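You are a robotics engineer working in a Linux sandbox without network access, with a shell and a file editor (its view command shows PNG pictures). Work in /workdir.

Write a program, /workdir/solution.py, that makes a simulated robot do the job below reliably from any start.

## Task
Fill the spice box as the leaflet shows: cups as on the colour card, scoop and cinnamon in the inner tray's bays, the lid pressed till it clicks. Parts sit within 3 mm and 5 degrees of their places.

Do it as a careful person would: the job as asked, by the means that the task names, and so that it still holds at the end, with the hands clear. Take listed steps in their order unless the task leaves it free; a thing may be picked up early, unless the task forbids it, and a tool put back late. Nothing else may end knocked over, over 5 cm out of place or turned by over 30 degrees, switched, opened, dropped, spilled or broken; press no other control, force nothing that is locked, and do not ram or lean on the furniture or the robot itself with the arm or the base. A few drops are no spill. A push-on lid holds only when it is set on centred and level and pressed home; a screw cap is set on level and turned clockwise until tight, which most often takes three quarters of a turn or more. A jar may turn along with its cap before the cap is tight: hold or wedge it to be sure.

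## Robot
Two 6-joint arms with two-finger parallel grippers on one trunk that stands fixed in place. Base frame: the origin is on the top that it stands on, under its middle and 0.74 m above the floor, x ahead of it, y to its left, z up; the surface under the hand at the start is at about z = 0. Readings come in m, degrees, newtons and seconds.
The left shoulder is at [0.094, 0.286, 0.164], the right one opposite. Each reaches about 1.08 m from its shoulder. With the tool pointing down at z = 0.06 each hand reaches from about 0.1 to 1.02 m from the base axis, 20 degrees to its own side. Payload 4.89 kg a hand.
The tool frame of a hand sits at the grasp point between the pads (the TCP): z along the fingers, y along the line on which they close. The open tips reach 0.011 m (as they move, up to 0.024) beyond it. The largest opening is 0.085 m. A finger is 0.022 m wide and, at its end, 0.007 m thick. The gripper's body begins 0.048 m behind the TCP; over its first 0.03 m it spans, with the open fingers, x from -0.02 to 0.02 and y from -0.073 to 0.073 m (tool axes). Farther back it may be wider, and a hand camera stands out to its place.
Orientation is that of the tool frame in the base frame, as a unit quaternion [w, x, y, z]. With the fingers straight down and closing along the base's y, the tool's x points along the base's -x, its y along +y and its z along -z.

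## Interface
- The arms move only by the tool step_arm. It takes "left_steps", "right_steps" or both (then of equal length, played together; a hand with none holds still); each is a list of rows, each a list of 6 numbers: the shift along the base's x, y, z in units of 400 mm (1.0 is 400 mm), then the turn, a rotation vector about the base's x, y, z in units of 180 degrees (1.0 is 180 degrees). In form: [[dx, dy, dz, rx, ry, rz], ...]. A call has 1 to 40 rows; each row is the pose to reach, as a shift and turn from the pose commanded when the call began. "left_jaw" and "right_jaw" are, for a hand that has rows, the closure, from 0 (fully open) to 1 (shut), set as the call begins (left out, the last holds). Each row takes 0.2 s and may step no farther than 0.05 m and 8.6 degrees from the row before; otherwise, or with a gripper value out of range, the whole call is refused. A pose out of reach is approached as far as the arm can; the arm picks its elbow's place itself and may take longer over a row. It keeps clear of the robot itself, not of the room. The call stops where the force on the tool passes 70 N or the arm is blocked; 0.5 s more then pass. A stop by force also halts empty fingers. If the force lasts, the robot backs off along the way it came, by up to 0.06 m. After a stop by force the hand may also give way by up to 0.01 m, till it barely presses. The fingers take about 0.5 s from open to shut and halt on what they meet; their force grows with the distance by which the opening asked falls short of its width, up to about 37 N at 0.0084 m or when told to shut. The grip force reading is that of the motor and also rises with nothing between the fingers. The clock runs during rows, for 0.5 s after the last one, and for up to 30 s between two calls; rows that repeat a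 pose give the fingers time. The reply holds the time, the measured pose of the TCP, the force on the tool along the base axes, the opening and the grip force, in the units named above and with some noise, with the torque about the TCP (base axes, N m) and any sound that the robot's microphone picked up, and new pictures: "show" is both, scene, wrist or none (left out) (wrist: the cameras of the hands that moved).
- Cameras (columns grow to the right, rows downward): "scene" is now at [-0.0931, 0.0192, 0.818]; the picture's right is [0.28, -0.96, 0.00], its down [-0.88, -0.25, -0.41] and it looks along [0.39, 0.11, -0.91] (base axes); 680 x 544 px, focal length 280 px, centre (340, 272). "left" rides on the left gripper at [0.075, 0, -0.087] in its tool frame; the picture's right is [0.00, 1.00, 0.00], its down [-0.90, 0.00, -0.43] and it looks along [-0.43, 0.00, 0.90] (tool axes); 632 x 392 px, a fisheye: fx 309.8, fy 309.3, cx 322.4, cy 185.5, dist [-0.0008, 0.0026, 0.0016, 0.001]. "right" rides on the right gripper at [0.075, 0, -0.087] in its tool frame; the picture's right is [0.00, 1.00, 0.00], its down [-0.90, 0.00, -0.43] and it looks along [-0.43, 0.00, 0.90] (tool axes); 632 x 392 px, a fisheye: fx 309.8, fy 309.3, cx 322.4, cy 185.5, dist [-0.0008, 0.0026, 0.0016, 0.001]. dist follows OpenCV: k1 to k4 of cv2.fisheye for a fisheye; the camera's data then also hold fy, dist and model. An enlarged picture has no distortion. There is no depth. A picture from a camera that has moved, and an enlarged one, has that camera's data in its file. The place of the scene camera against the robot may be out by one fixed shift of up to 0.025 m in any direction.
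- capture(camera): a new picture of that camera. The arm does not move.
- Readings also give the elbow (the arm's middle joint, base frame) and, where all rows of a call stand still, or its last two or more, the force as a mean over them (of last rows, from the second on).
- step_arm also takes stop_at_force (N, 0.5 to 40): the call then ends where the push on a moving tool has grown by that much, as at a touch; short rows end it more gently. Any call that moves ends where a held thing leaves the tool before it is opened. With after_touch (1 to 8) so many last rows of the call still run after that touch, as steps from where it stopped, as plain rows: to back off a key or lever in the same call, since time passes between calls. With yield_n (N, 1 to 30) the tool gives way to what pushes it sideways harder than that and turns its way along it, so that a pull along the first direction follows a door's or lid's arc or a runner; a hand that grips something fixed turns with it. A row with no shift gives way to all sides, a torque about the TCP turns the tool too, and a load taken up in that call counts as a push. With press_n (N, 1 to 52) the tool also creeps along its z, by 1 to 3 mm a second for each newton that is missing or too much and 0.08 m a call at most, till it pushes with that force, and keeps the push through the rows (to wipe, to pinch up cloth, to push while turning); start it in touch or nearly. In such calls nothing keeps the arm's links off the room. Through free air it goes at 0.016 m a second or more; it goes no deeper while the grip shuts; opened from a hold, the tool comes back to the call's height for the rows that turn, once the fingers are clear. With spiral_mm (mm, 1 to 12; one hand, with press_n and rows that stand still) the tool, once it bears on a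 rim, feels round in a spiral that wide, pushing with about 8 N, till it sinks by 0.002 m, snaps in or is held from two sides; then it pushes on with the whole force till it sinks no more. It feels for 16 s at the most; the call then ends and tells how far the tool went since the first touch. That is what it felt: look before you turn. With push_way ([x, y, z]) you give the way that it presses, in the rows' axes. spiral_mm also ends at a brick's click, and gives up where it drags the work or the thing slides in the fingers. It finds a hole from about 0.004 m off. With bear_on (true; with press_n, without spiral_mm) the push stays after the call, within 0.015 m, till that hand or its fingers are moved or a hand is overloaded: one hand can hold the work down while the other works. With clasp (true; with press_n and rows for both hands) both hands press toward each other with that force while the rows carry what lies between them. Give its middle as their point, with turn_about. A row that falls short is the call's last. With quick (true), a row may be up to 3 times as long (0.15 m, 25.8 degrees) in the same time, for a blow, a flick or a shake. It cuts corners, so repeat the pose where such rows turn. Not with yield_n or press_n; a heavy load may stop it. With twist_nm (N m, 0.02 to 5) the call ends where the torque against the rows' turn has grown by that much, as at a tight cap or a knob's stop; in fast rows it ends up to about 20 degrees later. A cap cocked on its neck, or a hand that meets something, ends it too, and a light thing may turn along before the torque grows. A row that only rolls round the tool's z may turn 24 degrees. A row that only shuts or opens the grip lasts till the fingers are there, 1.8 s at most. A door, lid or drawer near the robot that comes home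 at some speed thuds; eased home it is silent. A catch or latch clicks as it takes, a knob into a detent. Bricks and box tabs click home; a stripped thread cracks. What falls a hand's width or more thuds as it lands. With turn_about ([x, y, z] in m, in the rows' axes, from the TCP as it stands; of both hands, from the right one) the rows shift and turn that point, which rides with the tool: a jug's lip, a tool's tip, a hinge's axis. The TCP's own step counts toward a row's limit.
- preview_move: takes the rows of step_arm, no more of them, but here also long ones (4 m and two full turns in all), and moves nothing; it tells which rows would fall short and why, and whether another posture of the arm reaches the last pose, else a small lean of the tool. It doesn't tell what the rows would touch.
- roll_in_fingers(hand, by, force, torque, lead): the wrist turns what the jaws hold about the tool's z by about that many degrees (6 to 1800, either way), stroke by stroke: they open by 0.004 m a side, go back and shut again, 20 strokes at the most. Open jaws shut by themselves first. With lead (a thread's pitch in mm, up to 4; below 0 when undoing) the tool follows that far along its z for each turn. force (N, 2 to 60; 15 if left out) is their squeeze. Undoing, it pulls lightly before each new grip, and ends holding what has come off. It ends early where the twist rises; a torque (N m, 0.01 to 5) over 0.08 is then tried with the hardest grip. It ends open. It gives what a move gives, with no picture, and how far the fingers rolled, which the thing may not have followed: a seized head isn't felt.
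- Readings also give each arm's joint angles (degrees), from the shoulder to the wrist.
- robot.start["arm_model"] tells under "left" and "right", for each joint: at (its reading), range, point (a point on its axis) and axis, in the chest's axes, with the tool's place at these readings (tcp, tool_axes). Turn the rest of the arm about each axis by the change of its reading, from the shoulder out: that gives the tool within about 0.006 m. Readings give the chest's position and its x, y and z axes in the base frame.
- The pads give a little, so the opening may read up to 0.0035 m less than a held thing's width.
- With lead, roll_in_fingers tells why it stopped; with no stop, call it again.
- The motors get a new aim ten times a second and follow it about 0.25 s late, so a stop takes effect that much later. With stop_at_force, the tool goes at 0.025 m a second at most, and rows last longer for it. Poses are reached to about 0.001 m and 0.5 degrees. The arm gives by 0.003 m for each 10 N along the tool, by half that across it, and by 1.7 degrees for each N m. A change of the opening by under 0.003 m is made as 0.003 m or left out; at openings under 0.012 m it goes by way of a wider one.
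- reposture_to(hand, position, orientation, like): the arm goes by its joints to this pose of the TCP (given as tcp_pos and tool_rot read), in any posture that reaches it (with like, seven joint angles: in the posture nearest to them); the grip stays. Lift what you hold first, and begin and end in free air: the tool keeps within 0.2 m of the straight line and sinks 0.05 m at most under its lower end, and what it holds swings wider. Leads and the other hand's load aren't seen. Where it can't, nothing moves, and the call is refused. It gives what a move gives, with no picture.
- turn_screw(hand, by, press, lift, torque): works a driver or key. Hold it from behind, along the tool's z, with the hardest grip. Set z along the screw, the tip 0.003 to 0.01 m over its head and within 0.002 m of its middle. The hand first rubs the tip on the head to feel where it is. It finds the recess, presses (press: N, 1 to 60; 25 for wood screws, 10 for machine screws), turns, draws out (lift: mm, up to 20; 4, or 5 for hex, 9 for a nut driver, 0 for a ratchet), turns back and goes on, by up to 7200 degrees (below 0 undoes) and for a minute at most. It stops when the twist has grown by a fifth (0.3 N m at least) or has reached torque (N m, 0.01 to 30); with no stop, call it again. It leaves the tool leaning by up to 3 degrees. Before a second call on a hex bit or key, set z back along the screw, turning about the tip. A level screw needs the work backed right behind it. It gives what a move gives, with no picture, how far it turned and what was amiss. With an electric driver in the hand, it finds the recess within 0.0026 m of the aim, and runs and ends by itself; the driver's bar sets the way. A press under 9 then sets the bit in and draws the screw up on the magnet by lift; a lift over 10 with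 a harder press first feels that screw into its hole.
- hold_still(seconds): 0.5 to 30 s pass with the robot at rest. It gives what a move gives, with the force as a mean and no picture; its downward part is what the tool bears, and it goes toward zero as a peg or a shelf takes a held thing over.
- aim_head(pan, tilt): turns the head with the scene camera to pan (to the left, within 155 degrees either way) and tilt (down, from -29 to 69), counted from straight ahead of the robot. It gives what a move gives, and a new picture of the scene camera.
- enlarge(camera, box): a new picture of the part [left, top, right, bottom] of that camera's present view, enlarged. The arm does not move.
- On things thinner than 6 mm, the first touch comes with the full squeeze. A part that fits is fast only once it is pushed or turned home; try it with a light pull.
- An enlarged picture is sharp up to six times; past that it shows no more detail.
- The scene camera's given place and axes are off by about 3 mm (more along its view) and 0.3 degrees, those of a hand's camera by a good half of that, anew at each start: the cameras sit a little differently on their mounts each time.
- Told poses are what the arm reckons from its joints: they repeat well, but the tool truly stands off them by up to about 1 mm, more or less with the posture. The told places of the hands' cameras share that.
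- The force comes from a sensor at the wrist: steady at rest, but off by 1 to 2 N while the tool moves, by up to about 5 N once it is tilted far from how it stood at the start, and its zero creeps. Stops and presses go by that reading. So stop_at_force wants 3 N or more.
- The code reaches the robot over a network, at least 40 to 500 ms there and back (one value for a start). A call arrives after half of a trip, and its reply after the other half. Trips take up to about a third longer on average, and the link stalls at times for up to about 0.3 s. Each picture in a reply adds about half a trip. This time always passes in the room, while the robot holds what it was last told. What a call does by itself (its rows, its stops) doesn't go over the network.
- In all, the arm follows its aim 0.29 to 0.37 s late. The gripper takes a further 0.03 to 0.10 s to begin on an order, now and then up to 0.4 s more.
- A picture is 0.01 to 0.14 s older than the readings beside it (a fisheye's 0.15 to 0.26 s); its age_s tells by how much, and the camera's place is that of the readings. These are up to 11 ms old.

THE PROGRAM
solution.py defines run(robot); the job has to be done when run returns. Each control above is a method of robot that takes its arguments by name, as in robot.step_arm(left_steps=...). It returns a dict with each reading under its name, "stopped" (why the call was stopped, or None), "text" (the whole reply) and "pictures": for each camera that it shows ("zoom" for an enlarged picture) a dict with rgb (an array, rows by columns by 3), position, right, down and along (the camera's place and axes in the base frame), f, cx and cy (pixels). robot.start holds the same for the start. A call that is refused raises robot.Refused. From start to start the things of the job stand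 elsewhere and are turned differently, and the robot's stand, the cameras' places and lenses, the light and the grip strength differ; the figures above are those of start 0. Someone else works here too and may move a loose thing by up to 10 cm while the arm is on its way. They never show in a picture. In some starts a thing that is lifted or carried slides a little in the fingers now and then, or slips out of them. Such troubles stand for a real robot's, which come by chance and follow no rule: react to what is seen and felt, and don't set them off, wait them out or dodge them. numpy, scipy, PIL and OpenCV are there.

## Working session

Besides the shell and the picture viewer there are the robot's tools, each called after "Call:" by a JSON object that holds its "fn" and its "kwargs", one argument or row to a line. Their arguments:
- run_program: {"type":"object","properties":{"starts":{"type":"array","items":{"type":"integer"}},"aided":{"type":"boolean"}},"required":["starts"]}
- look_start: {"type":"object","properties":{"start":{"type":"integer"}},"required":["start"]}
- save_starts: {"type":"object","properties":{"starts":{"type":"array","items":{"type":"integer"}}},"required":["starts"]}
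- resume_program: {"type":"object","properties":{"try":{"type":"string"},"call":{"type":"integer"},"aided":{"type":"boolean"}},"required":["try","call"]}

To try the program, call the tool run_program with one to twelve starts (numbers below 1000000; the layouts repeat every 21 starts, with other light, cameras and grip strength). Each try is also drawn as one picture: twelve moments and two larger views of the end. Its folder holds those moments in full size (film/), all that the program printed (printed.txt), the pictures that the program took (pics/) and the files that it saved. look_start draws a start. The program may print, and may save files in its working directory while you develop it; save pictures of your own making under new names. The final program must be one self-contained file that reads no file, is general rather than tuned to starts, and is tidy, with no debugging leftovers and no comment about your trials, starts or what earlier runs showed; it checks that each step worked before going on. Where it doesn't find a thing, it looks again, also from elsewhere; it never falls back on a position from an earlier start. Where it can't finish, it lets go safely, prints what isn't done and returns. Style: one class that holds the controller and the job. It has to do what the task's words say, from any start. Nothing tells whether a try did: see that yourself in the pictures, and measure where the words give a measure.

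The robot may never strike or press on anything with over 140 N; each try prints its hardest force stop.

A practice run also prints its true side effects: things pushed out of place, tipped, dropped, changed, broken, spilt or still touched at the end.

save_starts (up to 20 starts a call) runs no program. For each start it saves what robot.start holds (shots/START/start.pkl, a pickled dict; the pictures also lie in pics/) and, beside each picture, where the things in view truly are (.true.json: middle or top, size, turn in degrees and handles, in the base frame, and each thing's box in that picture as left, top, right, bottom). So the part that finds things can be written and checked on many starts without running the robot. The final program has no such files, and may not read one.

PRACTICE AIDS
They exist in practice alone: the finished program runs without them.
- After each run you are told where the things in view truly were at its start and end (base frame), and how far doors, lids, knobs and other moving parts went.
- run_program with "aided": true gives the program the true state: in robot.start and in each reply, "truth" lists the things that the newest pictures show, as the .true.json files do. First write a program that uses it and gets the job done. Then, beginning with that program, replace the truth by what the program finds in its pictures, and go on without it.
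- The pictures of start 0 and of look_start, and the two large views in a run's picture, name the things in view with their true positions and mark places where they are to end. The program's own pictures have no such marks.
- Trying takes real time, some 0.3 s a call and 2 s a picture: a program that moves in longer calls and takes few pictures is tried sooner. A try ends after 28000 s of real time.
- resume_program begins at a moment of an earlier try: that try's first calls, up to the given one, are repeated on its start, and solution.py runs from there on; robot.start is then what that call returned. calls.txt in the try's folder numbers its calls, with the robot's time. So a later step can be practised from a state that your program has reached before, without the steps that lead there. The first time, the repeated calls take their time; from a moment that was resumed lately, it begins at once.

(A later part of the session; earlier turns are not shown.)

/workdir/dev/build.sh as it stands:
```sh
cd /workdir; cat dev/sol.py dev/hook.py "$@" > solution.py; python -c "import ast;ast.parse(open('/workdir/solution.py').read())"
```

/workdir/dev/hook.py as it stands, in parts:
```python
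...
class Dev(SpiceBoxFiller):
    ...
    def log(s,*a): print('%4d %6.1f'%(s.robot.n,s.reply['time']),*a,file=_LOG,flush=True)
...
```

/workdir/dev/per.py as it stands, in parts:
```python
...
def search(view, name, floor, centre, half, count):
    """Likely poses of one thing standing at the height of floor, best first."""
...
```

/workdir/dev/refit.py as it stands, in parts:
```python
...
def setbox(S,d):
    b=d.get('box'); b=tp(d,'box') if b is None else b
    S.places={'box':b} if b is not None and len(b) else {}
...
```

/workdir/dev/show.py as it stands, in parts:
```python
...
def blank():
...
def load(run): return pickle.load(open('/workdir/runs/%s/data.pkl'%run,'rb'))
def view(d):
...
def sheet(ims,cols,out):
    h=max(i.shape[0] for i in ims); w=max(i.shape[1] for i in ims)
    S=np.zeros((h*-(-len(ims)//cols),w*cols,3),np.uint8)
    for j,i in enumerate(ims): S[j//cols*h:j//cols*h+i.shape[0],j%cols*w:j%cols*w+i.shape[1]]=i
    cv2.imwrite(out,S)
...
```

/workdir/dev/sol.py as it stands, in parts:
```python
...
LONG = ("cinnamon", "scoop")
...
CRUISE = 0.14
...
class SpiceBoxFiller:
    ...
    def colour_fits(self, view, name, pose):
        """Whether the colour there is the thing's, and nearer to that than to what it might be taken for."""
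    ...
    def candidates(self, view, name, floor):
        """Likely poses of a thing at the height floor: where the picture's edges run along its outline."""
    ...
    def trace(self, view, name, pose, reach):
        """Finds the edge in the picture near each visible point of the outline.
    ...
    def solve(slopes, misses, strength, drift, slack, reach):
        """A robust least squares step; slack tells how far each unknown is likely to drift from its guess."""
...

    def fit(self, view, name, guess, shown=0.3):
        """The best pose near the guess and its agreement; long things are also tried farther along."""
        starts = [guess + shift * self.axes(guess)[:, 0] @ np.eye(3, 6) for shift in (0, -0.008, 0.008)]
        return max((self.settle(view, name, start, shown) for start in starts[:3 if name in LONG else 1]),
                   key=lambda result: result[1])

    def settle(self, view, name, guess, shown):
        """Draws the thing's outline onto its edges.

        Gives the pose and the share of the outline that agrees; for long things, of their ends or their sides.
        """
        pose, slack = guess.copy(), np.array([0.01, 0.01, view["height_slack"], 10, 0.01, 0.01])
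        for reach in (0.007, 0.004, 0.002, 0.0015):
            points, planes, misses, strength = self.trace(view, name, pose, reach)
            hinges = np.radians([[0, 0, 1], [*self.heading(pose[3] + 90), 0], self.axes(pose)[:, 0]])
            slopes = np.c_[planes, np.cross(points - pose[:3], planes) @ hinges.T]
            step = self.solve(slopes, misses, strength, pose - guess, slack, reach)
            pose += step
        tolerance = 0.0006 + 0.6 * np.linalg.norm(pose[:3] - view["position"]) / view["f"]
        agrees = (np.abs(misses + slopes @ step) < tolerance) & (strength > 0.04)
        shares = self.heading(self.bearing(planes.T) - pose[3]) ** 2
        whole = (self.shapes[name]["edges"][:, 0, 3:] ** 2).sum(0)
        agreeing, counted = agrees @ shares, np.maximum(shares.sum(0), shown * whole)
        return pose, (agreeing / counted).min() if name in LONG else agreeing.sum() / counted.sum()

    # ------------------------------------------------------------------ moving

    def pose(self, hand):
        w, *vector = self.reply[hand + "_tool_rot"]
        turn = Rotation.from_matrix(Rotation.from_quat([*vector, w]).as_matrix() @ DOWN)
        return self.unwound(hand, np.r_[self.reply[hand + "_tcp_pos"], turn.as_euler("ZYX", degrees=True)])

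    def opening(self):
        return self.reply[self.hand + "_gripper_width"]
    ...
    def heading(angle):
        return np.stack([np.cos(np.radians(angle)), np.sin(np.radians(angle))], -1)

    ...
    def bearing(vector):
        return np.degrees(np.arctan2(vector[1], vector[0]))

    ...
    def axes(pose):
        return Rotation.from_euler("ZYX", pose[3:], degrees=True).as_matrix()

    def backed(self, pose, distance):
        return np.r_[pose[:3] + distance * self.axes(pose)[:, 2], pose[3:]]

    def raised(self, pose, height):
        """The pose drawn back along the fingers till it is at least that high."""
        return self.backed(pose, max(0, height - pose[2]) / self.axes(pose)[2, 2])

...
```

```bash
cd /workdir; awk '/PICK cinnamon/{f=1} f' runs/024_start45/log.txt | cut -c1-170 | awk '/preview/{c++; if(c%8!=1) next} {print}' | head -60; echo; grep -A12 "PICK scoop" runs/024_start42/log.txt | cut -c1-200 | head -14;  grep -A12 "PICK lid" runs/024_start44/log.txt | cut -c1-200 | head -14
```

```text
 366  474.9 PICK cinnamon left w 0.072 [0.3742 -0.2921 0.0229 -173 5]
 369  481.9   fit #86 pick cinnamon [0.3751 -0.2905 0.0002 97 0] q 0.75 d(-0.1 1.5 0.2 -0.2 0.0 0.0) err(1.1 0.5 0.2 -0.5deg)
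 375  490.6   fit #87 check_load cinnamon [0.3749 -0.2891 0.0002 97 0] q 0.88 d(-0.1 1.3 0.2 -0.0 0.0 -0.0) err(0.9 0.9 0.2 0.5deg)
 375  490.6   picked True w 0.072 dz 0.5
 375  490.6   to [0.3296 0.1092 0.0679 -180 5] 
 379  497.8   fit #88 check_load cinnamon [0.3299 0.1091 0.0892 90 -0] q 0.78 d(-0.9 0.1 -0.1 -0.2 0.0 0.0) err(-0.1 1.1 0.2 -0.4deg)
 379  497.8   fit #88 place tray [0.2881 0.1094 0.0423 90 0] q 0.71 d(-0.3 0.1 0.3 0.0 0.0 -0.0) err(1.1 0.4 0.3 -0.1deg)
 382  503.4   let go [0.3306 0.1080 0.0685 -180 5] F [-0.1, 0.7, 0.9] w 0.072
 384  506.8   rel seen [  0.1  -1.1 -23.4] held [  0.    0.  -23.7   0. ] down [  0.6  -0.  -23.5   0. ] open [  0.7  -0.  -23.5   0. ] track [ 0.2 -0.2  0.1]
 390  513.2   fit #90 inspect box [0.2877 0.1091 -0.0002 0 -0] q 0.70 d(-0.3 -0.1 -0.2 -0.0 -0.0 0.0) err(1.7 0.1 -0.2)
 390  513.2   fit #90 inspect cinnamon [0.3310 0.1087 0.0451 90 -0] q 1.00 d(0.8 -0.4 0.1 0.4 -0.0 -0.0) err(1.0 0.7 0.1 0.3deg)
 390  513.2   inspect tray(0.3 0.1 -0.1d) cinn(0.8 -0.4 0.5d)
 397  524.5   preview right hand would fall short: row 6, 7 (row 6: joint 6 at its end (1 is at the shoulder); short by 0.004 m and 75.0 degrees; anothe
 409  535.7 calib right [-0.1  1.2  1.2] [-0.04 -0.   -0.01] err(1.8 0.1 0.0)
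 415  535.7   preview right hand would fall short: row 6, 7 (row 6: the arm would meet the robot's body; short by 0.006 m and 0.0 degrees; no clear post
 418  535.7 PICK scoop right w 0.074 [0.0954 -0.2620 0.0228 94 25]
 421  542.2   fit #97 pick scoop [0.0939 -0.2661 0.0005 4 0] q 0.94 d(-1.8 0.7 0.5 0.0 0.0 -0.0) err(0.9 0.9 0.5 0.0deg)
 427  551.0   fit #98 check_load scoop [0.0951 -0.2671 0.0003 4 0] q 0.78 d(1.2 -1.0 0.3 -0.1 0.0 -0.0) err(1.1 0.9 0.3 -0.1deg)
 427  551.0   picked True w 0.0739 dz 0.5
 427  551.0   to [0.0963 -0.1568 0.0228 139 25] spot
 431  556.6   fit #99 check_load scoop [0.0995 -0.1605 0.0903 48 0] q 0.51 d(-0.0 -0.5 -0.0 -0.1 0.0 0.0) err(0.5 0.5 0.3 -0.5deg)
 434  564.0   let go [0.0948 -0.1558 0.0233 139 25] F [0.9, 0.2, 2.3] w 0.0739
 436  567.8   rel seen [ -73.1   83.2 -113.6] held [ -6.3   0.6 -23.6   0. ] down [ -6.7  -0.3 -23.3   0. ] open [ -6.7  -0.3 -23.3   0. ] track [-0.2  0.8  0. ]
 443  567.8   preview right hand would fall short: row 1, 2, 3, 4, 5 (row 1: the arm would meet the robot's body; short by 0.004 m and 0.0 degrees; anot
 450  567.8 LOCATE box
 451  567.8   preview right hand would fall short: row 1, 2, 3, 4, 5, 6 (row 1: the arm would meet the robot's body; short by 0.004 m and 0.0 degrees; a
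 459  567.8   preview right hand would fall short: row 1, 2, 3, 4, 5, 6, 7 (row 1: the arm would meet the robot's body; short by 0.004 m and 0.0 degrees
 465  572.2   SHORT [0.4000 -0.4000 0.3000 0 0] [0.0547 -0.1213 0.1359 139 25]
 474  583.3   fit #102 find box [0.2904 0.1083 -0.0007 0 0] q 0.68 d(-0.1 -0.1 -0.7 0.0 0.0 0.0) err(4.4 -0.7 -0.7)
 479  587.1   fit #104 inspect tray [0.2884 0.1093 0.0419 90 -0] q 0.95 d(-2.4 0.9 -0.1 -0.0 -0.0 -0.0) err(1.4 0.3 -0.1 -0.1deg)
 479  587.1   inspect tray(-2.0 1.0 -0.1d) cinn(0.8 -0.4 0.4d)
 483  593.6   preview right hand would fall short: row 1 (row 1: the arm would meet the robot's body; short by 0.005 m and 0.0 degrees; another posture 
 491  593.6   preview right hand would fall short: row 1 (row 1: the arm would meet the robot's body; short by 0.005 m and 0.0 degrees; another posture 
 499  593.6   preview right hand would fall short: row 1, 2, 3, 4, 5, 6, 7 (row 1: the arm would meet the robot's body; short by 0.005 m and 0.0 degrees
 507  593.6   preview right hand would fall short: row 1, 2 (row 1: the arm would meet the robot's body; short by 0.005 m and 0.0 degrees; another postu
 515  593.6   preview right hand would fall short: row 1 (row 1: the arm would meet the robot's body; short by 0.005 m and 0.0 degrees; another posture 
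 523  593.6   preview right hand would fall short: row 1, 9, 10 (row 1: the arm would meet the robot's body; short by 0.005 m and 0.0 degrees; no clear 
 531  593.6   preview right hand would fall short: row 1 (row 1: the arm would meet the robot's body; short by 0.005 m and 0.0 degrees; another posture 
 539  593.6   preview right hand would fall short: row 1, 2, 3, 4, 5, 6, 7 (row 1: the arm would meet the robot's body; short by 0.005 m and 0.0 degrees
 547  593.6   preview right hand would fall short: row 1, 2 (row 1: the arm would meet the robot's body; short by 0.005 m and 0.0 degrees; another postu
 555  593.6   preview right hand would fall short: row 1, 2, 3, 4, 5, 6, 7 (row 1: the arm would meet the robot's body; short by 0.005 m and 0.0 degrees
 563  593.6   preview right hand would fall short: row 1, 9, 10 (row 1: the arm would meet the robot's body; short by 0.005 m and 0.0 degrees; no clear 
 571  593.6   preview right hand would fall short: row 1 (row 1: the arm would meet the robot's body; short by 0.005 m and 0.0 degrees; another posture 
 579  593.6   preview right hand would fall short: row 1, 9, 10 (row 1: the arm would meet the robot's body; short by 0.005 m and 0.0 degrees; no clear 
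 587  593.6   preview right hand would fall short: row 1 (row 1: the arm would meet the robot's body; short by 0.005 m and 0.0 degrees; another posture 
 595  593.6   preview right hand would fall short: row 1 (row 1: the arm would meet the robot's body; short by 0.005 m and 0.0 degrees; another posture 
 603  593.6   preview right hand would fall short: row 1 (row 1: the arm would meet the robot's body; short by 0.005 m and 0.0 degrees; another posture 
 611  593.6   preview right hand would fall short: row 1 (row 1: the arm would meet the robot's body; short by 0.005 m and 0.0 degrees; another posture 
 612  611.4   SHORT [0.4000 -0.4000 0.3000 0 0] [0.0547 -0.1212 0.1359 139 25]

 489  601.2 PICK scoop right w 0.012 [0.4729 -0.2463 0.0307 -22 0]
 492  606.6   fit #118 pick scoop [0.4782 -0.2496 0.0002 158 0] q 0.81 d(0.7 -1.5 0.2 -0.5 0.0 -0.0) err(-0.8 -0.6 0.2 0.7deg)
 497  613.7   fit #119 check_load scoop [0.4765 -0.2487 0.0001 159 -0] q 0.38 d(-1.6 1.0 0.1 0.8 -0.0 0.0) err(-2.5 1.3 0.1 0.5deg)
 497  613.7   picked True w 0.012 dz -0.2
 497  613.7   to [0.2311 0.1135 0.0757 90 0] 
 499  615.1   STOP stopped in row 7 (right hand): the held thing left the tool; the commanded  [0.4027, -0.142, 0.1197] [-0.3, 0.1, 0.0] 0.0
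 499  615.1   HEARD thud
 500  617.1 REFUSED step_arm row 1 steps farther than a row can; nothing moved
 500  617.1 SET ASIDE
 500  617.1   let go [0.4027 -0.1420 0.1197 11 -0] F [-0.3, 0.1, 0.0] w 0.0
 449  663.0 PICK lid right w 0.028 [0.4544 -0.0398 0.0447 45 0]
 452  669.3   fit #108 pick lid [0.4558 -0.0440 -0.0004 0 -0] q 1.00 d(1.4 -4.1 -0.4 -0.0 -0.0 0.0) err(-0.2 -1.0 -0.4)
 457  677.0   fit #109 check_load lid [0.4557 -0.0439 -0.0002 0 -0] q 1.00 d(-0.1 0.1 -0.2 -0.0 -0.0 0.0) err(-0.3 -0.9 -0.2)
 457  677.0   picked True w 0.0275 dz -0.1
 457  677.0   to [0.2059 0.1287 0.1077 45 0] 
 459  678.9   STOP stopped in row 7 (right hand): the held thing left the tool; the commanded  [0.3603, 0.0218, 0.1352] [0.6, 0.5, 0.1] 0.0177
 459  678.9   HEARD thud
 460  681.0 REFUSED step_arm row 1 steps farther than a row can; nothing moved
 460  681.0 SET ASIDE
 460  681.0   let go [0.3603 0.0218 0.1352 45 0] F [0.6, 0.5, 0.1] w 0.0177
```

```bash
cd /workdir; cat > dev/pole.py <<'E'
import re,glob,sys,numpy as np
sys.path.insert(0,'/workdir/dev'); from sol import *
S=SpiceBoxFiller.__new__(SpiceBoxFiller); out=[]
for f in sorted(glob.glob('/workdir/runs/02[0-9]_*/log.txt')):
    for l in open(f):
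        m=re.search(r'PICK (\w+) (\w+) w \S+ \[(.*?)\]',l)
        if m: n,h,p=m.groups(); k='take'
        else:
            m=re.search(r'   to \[(.*?)\]',l)
            if not m: continue
            p=m.group(1); k='leave'+('S' if 'spot' in l else '')
        p=np.r_[[float(x) for x in p.split()],0]; w=S.backed(S.raised(p,CRUISE),.242)
        out.append((np.hypot(*w[:2]),f[14:-8],n,h,k,p.round(3),w[:3].round(3)))
out.sort(key=lambda e:e[0])
for o in out[:22]: print('%.3f'%o[0],*o[1:])
E
python dev/pole.py; grep -h "meet the robot" runs/02[0-4]*/log.txt | wc -l; grep -l SHORT runs/02*/log.txt
```

```text
0.033 024_start25 scoop right take [ 2.41e-01 -2.50e-02  3.30e-02  1.70e+02  3.50e+01  0.00e+00] [0.031 0.013 0.338]
0.034 020_start0 cumin left leaveS [ 9.80e-02  1.57e-01  3.30e-02 -1.20e+02  2.50e+01  0.00e+00] [0.022 0.025 0.359]
0.051 022_start38 mustard left leaveS [ 7.90e-02  7.90e-02  3.20e-02 -1.35e+02  1.00e+01  0.00e+00] [0.036 0.036 0.378]
0.051 024_start59 mustard left leaveS [ 7.90e-02  7.90e-02  3.20e-02 -1.35e+02  1.00e+01  0.00e+00] [0.036 0.036 0.378]
0.058 023_start45 scoop right leaveS [ 9.60e-02 -1.57e-01  2.30e-02  1.39e+02  2.50e+01  0.00e+00] [-0.022 -0.054  0.359]
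0.058 024_start45 scoop right leaveS [ 9.60e-02 -1.57e-01  2.30e-02  1.39e+02  2.50e+01  0.00e+00] [-0.022 -0.054  0.359]
0.068 020_start15 scoop right leaveS [ 7.70e-02 -1.57e-01  2.20e-02  1.34e+02  2.00e+01  0.00e+00] [-0.01  -0.067  0.367]
0.068 024_start57 scoop right leaveS [ 7.70e-02 -1.57e-01  2.20e-02  1.34e+02  2.00e+01  0.00e+00] [-0.01  -0.067  0.367]
0.075 022_start24 scoop right leaveS [ 9.70e-02 -1.57e-01  2.20e-02  1.39e+02  2.00e+01  0.00e+00] [ 0.002 -0.075  0.367]
0.084 023_start42 cumin left leaveS [ 1.17e-01  1.58e-01  3.30e-02 -1.50e+02  2.50e+01  0.00e+00] [-0.015  0.082  0.359]
0.084 024_start42 cumin left leaveS [ 1.17e-01  1.58e-01  3.30e-02 -1.50e+02  2.50e+01  0.00e+00] [-0.015  0.082  0.359]
0.102 022_start39 coriander left leaveS [ 8.00e-02  1.39e-01  3.20e-02 -1.05e+02  1.00e+01  0.00e+00] [0.064 0.08  0.378]
0.104 022_start40 turmeric left leaveS [ 8.00e-02  1.58e-01  3.20e-02 -9.00e+01  1.50e+01  0.00e+00] [0.08  0.066 0.374]
0.112 023_start56 cumin left take [ 1.04e-01  4.10e-02  4.90e-02 -1.50e+02  0.00e+00  0.00e+00] [0.104 0.041 0.382]
0.112 024_start56 cumin left take [ 1.04e-01  4.20e-02  4.90e-02 -1.50e+02  0.00e+00  0.00e+00] [0.104 0.042 0.382]
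0.113 022_start38 mustard left take [ 8.00e-02  8.00e-02  4.90e-02 -1.35e+02  0.00e+00  0.00e+00] [0.08  0.08  0.382]
0.113 024_start59 mustard left take [ 8.00e-02  8.00e-02  4.90e-02 -1.35e+02  0.00e+00  0.00e+00] [0.08  0.08  0.382]
0.116 020_start13 salt left take [ 1.12e-01  3.30e-02  5.10e-02 -1.65e+02  0.00e+00  0.00e+00] [0.112 0.033 0.382]
0.117 024_start47 salt left take [ 7.80e-02  8.70e-02  4.90e-02 -1.35e+02  0.00e+00  0.00e+00] [0.078 0.087 0.382]
0.117 023_start47 salt left take [ 7.80e-02  8.70e-02  4.90e-02 -1.35e+02  0.00e+00  0.00e+00] [0.078 0.087 0.382]
0.117 020_start5 salt left take [ 7.80e-02  8.80e-02  5.10e-02 -1.35e+02  0.00e+00  0.00e+00] [0.078 0.088 0.382]
0.118 020_start14 cumin left take [ 1.09e-01  4.40e-02  5.10e-02 -1.50e+02  0.00e+00  0.00e+00] [0.109 0.044 0.382]
242
runs/020_start0/log.txt
runs/020_start1/log.txt
runs/020_start10/log.txt
runs/020_start13/log.txt
runs/020_start14/log.txt
runs/020_start15/log.txt
runs/020_start16/log.txt
runs/020_start5/log.txt
runs/020_start7/log.txt
runs/020_start8/log.txt
runs/022_start1/log.txt
runs/022_start10/log.txt
runs/022_start11/log.txt
runs/022_start23/log.txt
runs/022_start24/log.txt
runs/022_start27/log.txt
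runs/022_start33/log.txt
runs/022_start38/log.txt
runs/022_start39/log.txt
runs/022_start40/log.txt
runs/022_start9/log.txt
runs/024_start45/log.txt
runs/024_start56/log.txt
```

View /workdir/runs/024_start45/film.png

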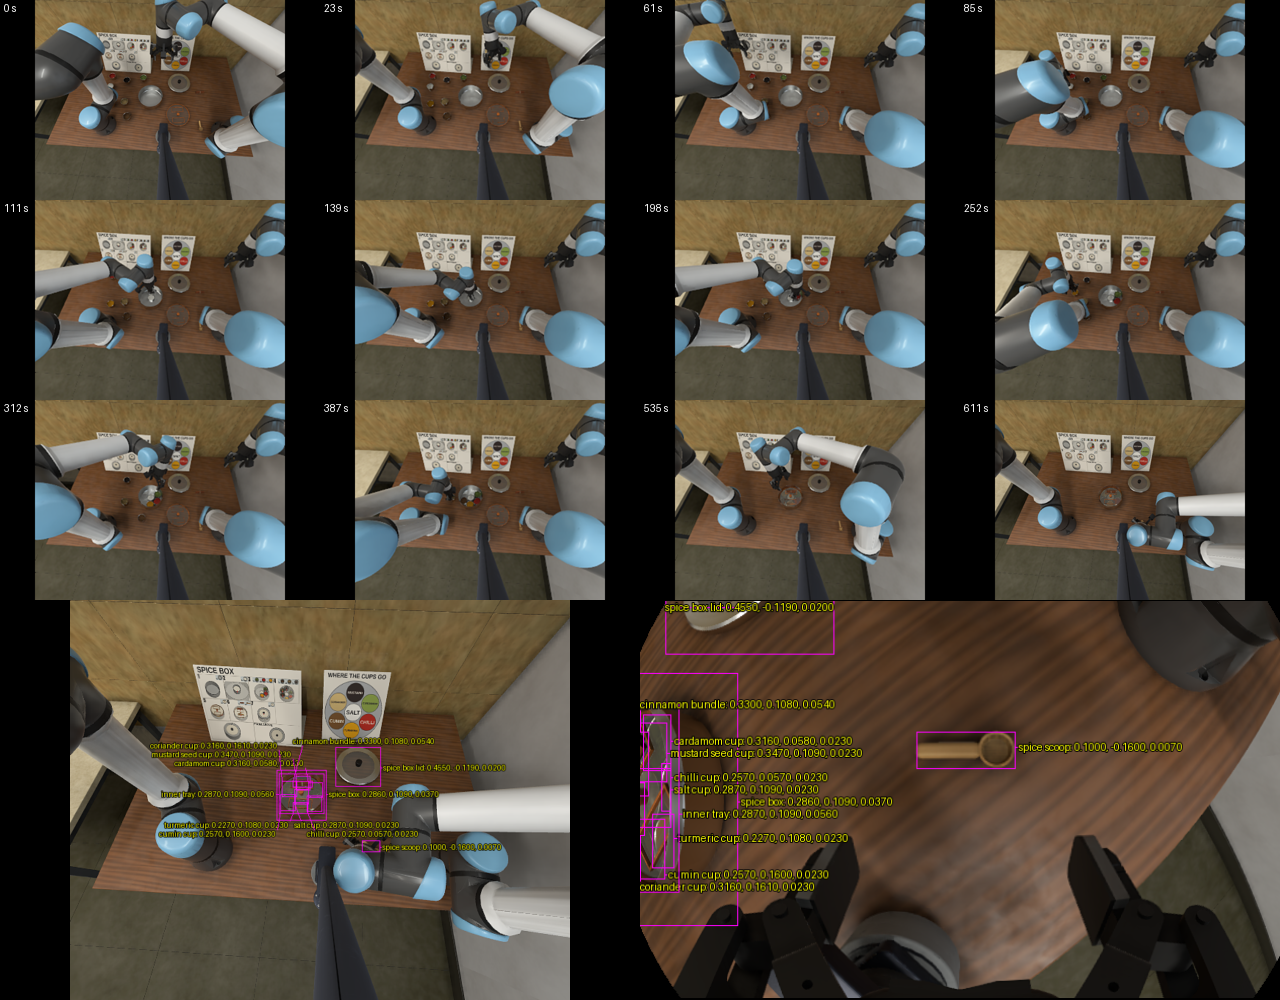

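```bash
cd /workdir; grep -H SHORT runs/02[2-4]*/log.txt | sed 's#runs/##; s#/log.txt##' | cut -c1-150; grep -B3 -A3 SHORT runs/022_start10/log.txt | cut -c1-170; sed -n 432,468p runs/024_start45/calls.txt | cut -c1-160
```

```text
022_start1: 513  689.2   SHORT [0.1466 0.1977 0.1700 52 -0] [0.1466 0.1970 0.1536 52 0]
022_start10: 403  541.5   SHORT [0.1918 0.0205 0.1700 73 0] [0.1917 0.0203 0.1555 73 0]
022_start11: 437  699.6   SHORT [0.2979 0.1020 0.1700 65 -0] [0.2980 0.1019 0.1537 65 -0]
022_start23: 429  561.8   SHORT [0.2066 0.1297 0.1700 75 -0] [0.2065 0.1296 0.1599 75 0]
022_start24: 562  772.6   SHORT [0.3353 0.0392 0.1700 59 -0] [0.3352 0.0395 0.1552 59 -0]
022_start27: 418  597.0   SHORT [0.2733 -0.0002 0.1700 63 -0] [0.2733 -0.0001 0.1551 63 0]
022_start33: 496  728.8   SHORT [0.2923 0.0773 0.1700 65 0] [0.2919 0.0768 0.1545 65 0]
022_start38: 392  739.4   SHORT [0.2194 0.1338 0.1700 -61 -0] [0.2192 0.1350 0.1563 -61 -0]
022_start39: 429  592.9   SHORT [0.2942 -0.0026 0.1700 61 0] [0.2943 -0.0030 0.1601 61 0]
022_start40: 377  672.9   SHORT [0.2215 0.0218 0.1700 70 -0] [0.2216 0.0218 0.1604 70 -0]
022_start9: 487  706.9   SHORT [0.2251 0.0128 0.1700 69 -0] [0.2254 0.0129 0.1602 69 -0]
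024_start45: 465  572.2   SHORT [0.4000 -0.4000 0.3000 0 0] [0.0547 -0.1213 0.1359 139 25]
024_start45: 612  611.4   SHORT [0.4000 -0.4000 0.3000 0 0] [0.0547 -0.1212 0.1359 139 25]
024_start56: 576  755.7   SHORT [0.2986 0.1005 0.1700 65 -0] [0.2986 0.1005 0.1534 65 0]
 397  529.0   inspect lid(0.4 -0.5)
 400  532.8   STOP stopped in row 5 (right hand): the force on the tool changed by as much as  [0.1918, 0.02, 0.1272] [0.9, -0.3, 0.8] 0.0
 402  537.1   HEARD snap
 403  541.5   SHORT [0.1918 0.0205 0.1700 73 0] [0.1917 0.0203 0.1555 73 0]
432 558.2 s step_arm
433 562.3 s step_arm
434 564.0 s step_arm
435 565.7 s step_arm
436 567.8 s step_arm
437 568.0 s preview_move
438 568.1 s preview_move
439 568.2 s preview_move
440 568.3 s preview_move
441 568.4 s preview_move
442 568.6 s preview_move
443 568.7 s preview_move
444 568.8 s preview_move
445 568.9 s preview_move
446 569.1 s preview_move
447 569.2 s preview_move
448 569.3 s preview_move
449 569.4 s preview_move
450 569.6 s preview_move
451 569.7 s preview_move
452 569.8 s preview_move
453 569.9 s preview_move
454 570.1 s preview_move
455 570.2 s preview_move
456 570.3 s preview_move
457 570.4 s preview_move
458 570.5 s preview_move
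459 570.7 s preview_move
460 570.8 s preview_move
461 570.9 s preview_move
462 571.0 s preview_move
463 571.2 s preview_move
464 571.3 s preview_move
465 572.2 s step_arm
466 572.4 s preview_move
467 578.1 s step_arm
468 579.2 s hold_still
```

```bash
cd /workdir; cat dev/refit.py | head -40; cat dev/show.py; python - <<'E'
import pickle
for s in (25,47,57,49,55,50,59):
    D=pickle.load(open('runs/024_start%d/data.pkl'%s,'rb'))
    print(s,len(D),[(d['id'],d['tag'][:3],d['position'].round(2).tolist()) for d in D if d['tag'] in('locate','survey') and d['id']>len(D)-45 and d.get('model')=='fisheye'][:5])
E
```

```text
# refit.py names runs... : repeats logged fits with the present sol.py, prints errors against truth (box-relative where possible)
import sys,glob,os; sys.path.insert(0,'/workdir/dev')
import show,numpy as np,sol
N={'salt':'salt cup','cardamom':'cardamom cup','chilli':'chilli cup','turmeric':'turmeric cup','cumin':'cumin cup','coriander':'coriander cup','mustard':'mustard seed cup','tray':'inner tray','cinnamon':'cinnamon bundle','scoop':'spice scoop','lid':'spice box lid','box':'spice box'}
def tp(d,n):
    for t in d['truth'] or []:
        if t['name']==N[n]: return np.array([*t['centre'][:2],t['foot_top_z'][0],t['yaw'],t['tilt'],0])
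def cases(names,runs,whos=None):
    for r in runs:
        for p in sorted(glob.glob('/workdir/runs/'+r)):
            if not os.path.exists(p+'/data.pkl'): continue
            for d in show.load(os.path.basename(p)):
                fs=[f for f in d['fits'] if f[1] in names and (whos is None or f[0] in whos)]
                if fs:
                    v=show.view(d)
                    for f in fs: yield os.path.basename(p),d,v,f
def setbox(S,d):
    b=d.get('box'); b=tp(d,'box') if b is None else b
    S.places={'box':b} if b is not None and len(b) else {}
if __name__=='__main__':
    S=show.blank()
    for r,d,v,f in cases(sys.argv[1].split(','),sys.argv[2:]):
        t=tp(d,f[1]); setbox(S,d)
        if t is None or np.hypot(*(t-f[2])[:2])>.012: continue
        p,q=S.fit(v,f[1],f[2],f[3] if np.isscalar(f[3]) else .3); e=lambda p:'(%4.1f %4.1f %4.1f %4.1f)'%(*(p-t)[:3]*1e3,S.wrap(p[3]-t[3],sol.SYMMETRY[f[1]]) if f[1] in sol.SYMMETRY else 0)
        print(r,'#%d'%d['id'],f[0],f[1],'fish' if v.get('model')=='fisheye' else 'zoom','old q %.2f'%f[5],e(f[4]),'new q %.2f'%q,e(p),S.colour_fits(v,f[1],p))
# usage: show.py run out cols id id ...   draws logged views with their fits
import sys,pickle,cv2,numpy as np
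sys.path.insert(0,'/workdir/dev')
import sol
def blank():
    s=sol.SpiceBoxFiller.__new__(sol.SpiceBoxFiller); s.shapes=s.build_shapes(); s.load=None; s.tries=dict.fromkeys(sol.PARTS,0); s.places={}; return s
def load(run): return pickle.load(open('/workdir/runs/%s/data.pkl'%run,'rb'))
def view(d):
    v=dict(d); v.setdefault('height_slack',.003 if d['tag']=='survey' and d['n']<140 else .0007); v['rgb']=cv2.imdecode(d['png'],1); v['log']=np.log(v['rgb'].astype(np.float32)+12); return v
def draw(s,v,fits,k=1.0):
    im=cv2.resize(v['rgb'][...,::-1].copy(),None,fx=k,fy=k,interpolation=cv2.INTER_CUBIC)
    for n,p in fits:
        pts=s.outline(v,n,p)[0]; vis=s.visible(v,pts)
        for (x,y),o in zip(s.project(v,pts)*k,vis):
            cv2.circle(im,(int(x*16-8),int(y*16-8)),14,(255,0,255) if o else (255,128,0),-1,cv2.LINE_AA,4)
    cv2.putText(im,'#%d %s'%(v['id'],v['tag']),(4,16),0,.55,(0,0,255),2); return im
def sheet(ims,cols,out):
    h=max(i.shape[0] for i in ims); w=max(i.shape[1] for i in ims)
    S=np.zeros((h*-(-len(ims)//cols),w*cols,3),np.uint8)
    for j,i in enumerate(ims): S[j//cols*h:j//cols*h+i.shape[0],j%cols*w:j%cols*w+i.shape[1]]=i
    cv2.imwrite(out,S)
if __name__=='__main__':
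    s=blank(); D=load(sys.argv[1]); ims=[]
    for i in sys.argv[4:]:
        v=view(D[int(i.rstrip('r'))]); ims.append(draw(s,v,[] if i[-1]=='r' else [(f[1],f[4]) for f in v['fits']][-9:],min(1,632/v['rgb'].shape[1])))
    sheet(ims,int(sys.argv[3]),sys.argv[2])
25 141 [(102, 'loc', [0.24, -0.01, 0.29]), (113, 'loc', [0.33, 0.06, 0.35]), (114, 'sur', [0.4, 0.15, 0.38]), (115, 'sur', [0.4, -0.08, 0.39]), (116, 'sur', [0.13, 0.17, 0.38])]
47 159 [(124, 'loc', [0.3, 0.05, 0.28]), (125, 'sur', [0.4, 0.15, 0.38]), (126, 'sur', [0.4, -0.08, 0.38]), (127, 'sur', [0.13, 0.17, 0.38]), (131, 'loc', [0.39, -0.02, 0.28])]
57 162 [(123, 'loc', [0.17, 0.08, 0.28]), (134, 'loc', [0.36, 0.06, 0.28]), (135, 'sur', [0.4, 0.15, 0.38]), (136, 'sur', [0.4, -0.08, 0.39]), (137, 'sur', [0.13, 0.17, 0.38])]
49 143 [(100, 'loc', [0.3, -0.05, 0.28]), (103, 'sur', [0.4, -0.08, 0.38]), (106, 'sur', [0.15, -0.19, 0.38]), (117, 'loc', [0.3, -0.06, 0.28]), (120, 'sur', [0.4, -0.08, 0.38])]
55 119 [(85, 'loc', [0.33, 0.04, 0.32]), (88, 'sur', [0.4, 0.15, 0.38]), (89, 'sur', [0.4, -0.08, 0.38]), (91, 'sur', [0.13, 0.17, 0.38]), (92, 'sur', [0.15, -0.19, 0.38])]
50 115 [(86, 'loc', [0.17, -0.04, 0.33]), (87, 'sur', [0.15, -0.19, 0.38]), (88, 'sur', [0.13, 0.17, 0.38]), (89, 'sur', [0.4, -0.08, 0.38]), (90, 'sur', [0.4, 0.15, 0.38])]
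59 131 [(101, 'loc', [0.21, 0.06, 0.33]), (102, 'sur', [0.13, 0.17, 0.38]), (103, 'sur', [0.4, 0.15, 0.38]), (104, 'sur', [0.4, -0.08, 0.38]), (105, 'sur', [0.15, -0.19, 0.38])]
```

```bash
cd /workdir; python - <<'E'
import sys; sys.path.insert(0,'dev')
import show,cv2
ims=[]
for s,i in ((25,113),(57,134),(49,100),(55,85),(50,86),(59,101)):
    v=show.view(show.load('024_start%d'%s)[i]); ims.append(cv2.resize(v['rgb'][20:290,160:480,::-1].copy(),None,fx=1.3,fy=1.3,interpolation=cv2.INTER_CUBIC))
show.sheet(ims,3,'pics/askew1.png')
E
```

```text
(no output)
```

View /workdir/pics/askew1.png

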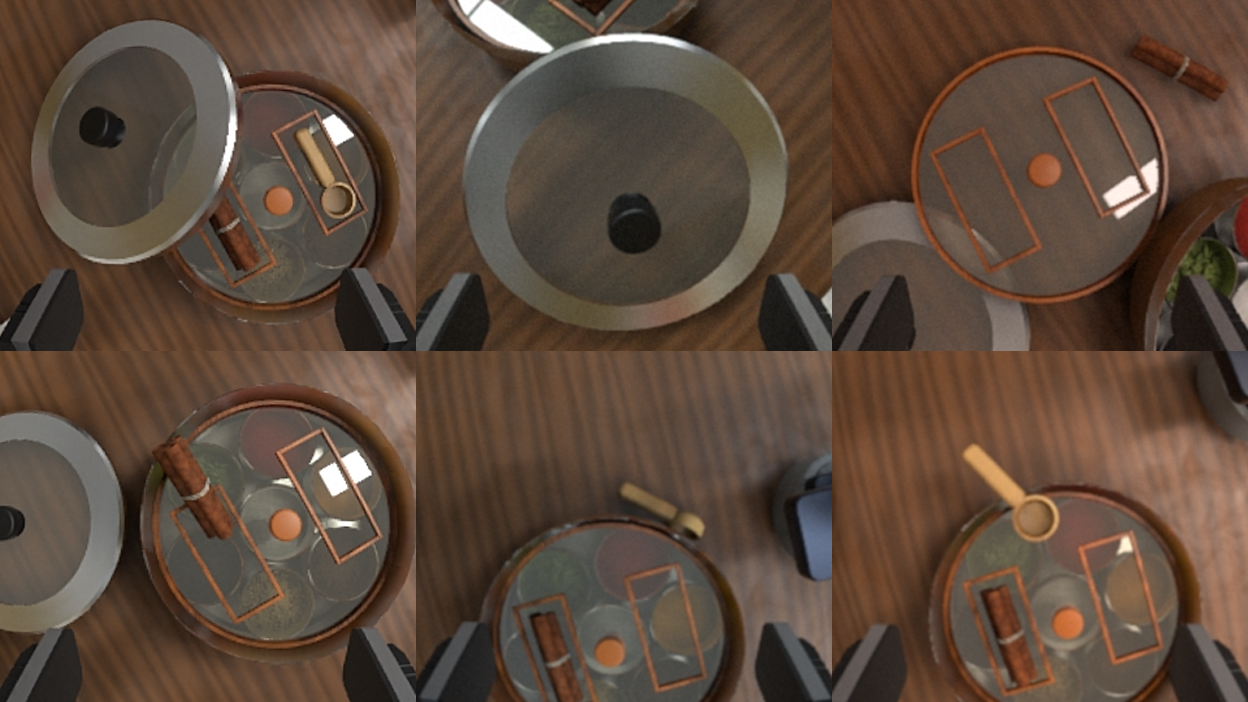

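```bash
cd /workdir; cp dev/sol_v3.py dev/sol.py; python - <<'E'
s=open('dev/sol.py').read()
old=s[s.index("    def fit(self, view, name, guess, shown=0.3):"):s.index("    # ------------------------------------------------------------------ moving")]
new='''    def fit(self, view, name, guess, shown=0.3):
        """The best pose near the guess and its agreement; long things are also tried farther along."""
        starts = [guess + shift * self.axes(guess)[:, 0] @ np.eye(3, 6) for shift in (0, -0.008, 0.008)]
        return max((self.settle([view], name, start, shown) for start in starts[:3 if name in LONG else 1]),
                   key=lambda result: result[1])

    def settle(self, views, name, guess, shown):
        """Draws the thing's outline onto its edges.  Its height and tilt are free only with several views.

        Gives the pose and the share of the outline that agrees; for long things, of their ends or their sides.
        """
        height, tilt = (0.02, 15) if len(views) > 1 else (views[0]["height_slack"], 2 if guess[4:].any() else 0.01)
        pose, slack = guess.copy(), np.array([0.01, 0.01, height, 10, tilt, tilt])
        for reach in (0.014, 0.009) * (len(views) > 1) + (0.007, 0.004, 0.002, 0.0015):
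            traces = [self.trace(view, name, pose, reach) for view in views]
            points, planes, misses, strength = (np.concatenate(parts) for parts in zip(*traces))
            hinges = np.radians([[0, 0, 1], [*self.heading(pose[3] + 90), 0], self.axes(pose)[:, 0]])
            slopes = np.c_[planes, np.cross(points - pose[:3], planes) @ hinges.T]
            step = self.solve(slopes, misses, strength, pose - guess, slack, reach)
            pose += step
        tolerance = 0.0006 + 0.6 * np.linalg.norm(pose[:3] - views[0]["position"]) / views[0]["f"]
        agrees = (np.abs(misses + slopes @ step) < tolerance) & (strength > 0.04)
        shares = self.heading(self.bearing(planes.T) - pose[3]) ** 2
        whole = len(views) * (self.shapes[name]["edges"][:, 0, 3:] ** 2).sum(0)
        agreeing, counted = agrees @ shares, np.maximum(shares.sum(0), shown * whole)
        return pose, (agreeing / counted).min() if name in LONG else agreeing.sum() / counted.sum()

'''
s=s.replace(old,new)
open('dev/sol.py','w').write(s)
E
cat > dev/t_askew.py <<'E'
import sys,time; sys.path.insert(0,'/workdir/dev')
import show,refit,numpy as np,sol
np.set_printoptions(precision=3,suppress=True,linewidth=200)
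S=show.blank()
for st,n,ids in ((25,'lid',(113,114,115)),(47,'lid',(131,132,133)),(57,'lid',(134,135,136)),(49,'tray',(100,103,106)),(55,'cinnamon',(85,88,89)),(50,'scoop',(86,87,89)),(59,'scoop',(101,102,104))):
    D=show.load('024_start%d'%st); V=[show.view(D[i]) for i in ids]; refit.setbox(S,D[ids[0]]); t=refit.tp(D[ids[0]],n)
    t0=time.time(); R=[]
    tilts=[(0,0)]+([(-20,0),(20,0)] if n in sol.LONG else list(22*S.heading(np.arange(0,360,45))))
    for fl in np.arange(0.005,0.08,0.014):
        for g in S.candidates(V[0],n,fl)[:3]:
            for tl in tilts:
                p,q=S.settle(V,n,np.r_[g[:4],tl],.6); R.append((q,p))
    R.sort(key=lambda e:-e[0]); print(st,n,'true',t,[v.get('model','z')[0] for v in V],'%.0fs'%(time.time()-t0),len(R))
    good=[r for r in R if np.hypot(*(r[1]-R[0][1])[:2])<.004]; other=[r for r in R if np.hypot(*(r[1]-R[0][1])[:2])>=.004]
    for q,p in R[:2]+other[:1]: print('   %.2f'%q,p,'tilt %.0f'%np.degrees(np.arccos(S.axes(p)[2,2])),S.colour_fits(V[0],n,p))
    print('   hits',sum(r[0]>R[0][0]-.1 for r in good))
E
python dev/t_askew.py
```

```text
25 lid true [  0.381  -0.004  -0.018 -96.     27.      0.   ] ['f', 'f', 'f'] 12s 126
   0.63 [ 0.376  0.003  0.044  0.08  18.239 23.569] tilt 29 True
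   0.63 [ 0.376  0.003  0.044  5.085 16.052 24.766] tilt 29 True
   0.32 [ 0.381  0.001  0.058  3.796  5.862 23.055] tilt 24 True
   hits 24
47 lid true [  0.401  -0.032  -0.018 -92.     27.      0.   ] ['f', 'f', 'f'] 10s 108
   0.61 [ 0.392 -0.025  0.045  0.771 21.98  15.302] tilt 27 True
   0.61 [ 0.393 -0.025  0.045 -2.469 23.336 14.739] tilt 27 True
   0.33 [ 0.391 -0.019  0.034 -2.51  15.203 10.015] tilt 18 True
   hits 24
57 lid true [  0.381   0.042  -0.016 -92.     23.      0.   ] ['f', 'f', 'f'] 6s 63
   0.71 [ 0.374  0.047  0.038  4.05  18.042 15.666] tilt 24 True
   0.71 [ 0.374  0.047  0.039 -3.279 19.808 13.489] tilt 24 True
   0.27 [ 0.377  0.043  0.057  0.064 22.723 -0.396] tilt 23 True
   hits 42
49 tray true [  0.3    -0.054  -0.003 -98.      6.      0.   ] ['f', 'f', 'f'] 18s 81
   0.89 [ 0.302 -0.054  0.006 82.548 -2.809 -6.169] tilt 7 True
   0.89 [ 0.302 -0.054  0.006 82.534 -2.8   -6.161] tilt 7 True
   0.18 [  0.228   0.1     0.072 121.357  -4.586   0.98 ] tilt 5 True
   hits 33
55 cinnamon true [  0.33    0.023   0.045 -88.     26.      0.   ] ['f', 'f', 'f'] 5s 54
   0.72 [  0.331   0.02    0.063  92.021  21.243 -20.162] tilt 29 True
   0.67 [  0.33    0.021   0.065  91.488  18.498 -11.098] tilt 21 True
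   0.59 [ 0.325  0.019  0.062 91.732 21.785 40.652] tilt 45 True
   hits 7
50 scoop true [  0.14   -0.038  -0.007 -43.     72.      0.   ] ['f', 'f', 'f'] 8s 54
   0.45 [  0.139  -0.041   0.004 313.954  -8.812 -21.296] tilt 23 True
   0.45 [  0.139  -0.041   0.004 314.038  -9.132 -21.444] tilt 23 True
   0.28 [  0.214   0.018   0.084 309.418   2.746  -3.401] tilt 4 False
   hits 6
59 scoop true [  0.227   0.039   0.074 -63.      0.      0.   ] ['f', 'f', 'f'] 8s 54
   0.79 [  0.227   0.041   0.075 295.948  -0.99    1.904] tilt 2 True
   0.79 [  0.226   0.04    0.076 296.089  -1.625  -0.779] tilt 2 True
   0.48 [  0.208   0.082   0.073 112.39    4.524  -1.959] tilt 5 False
   hits 9
```

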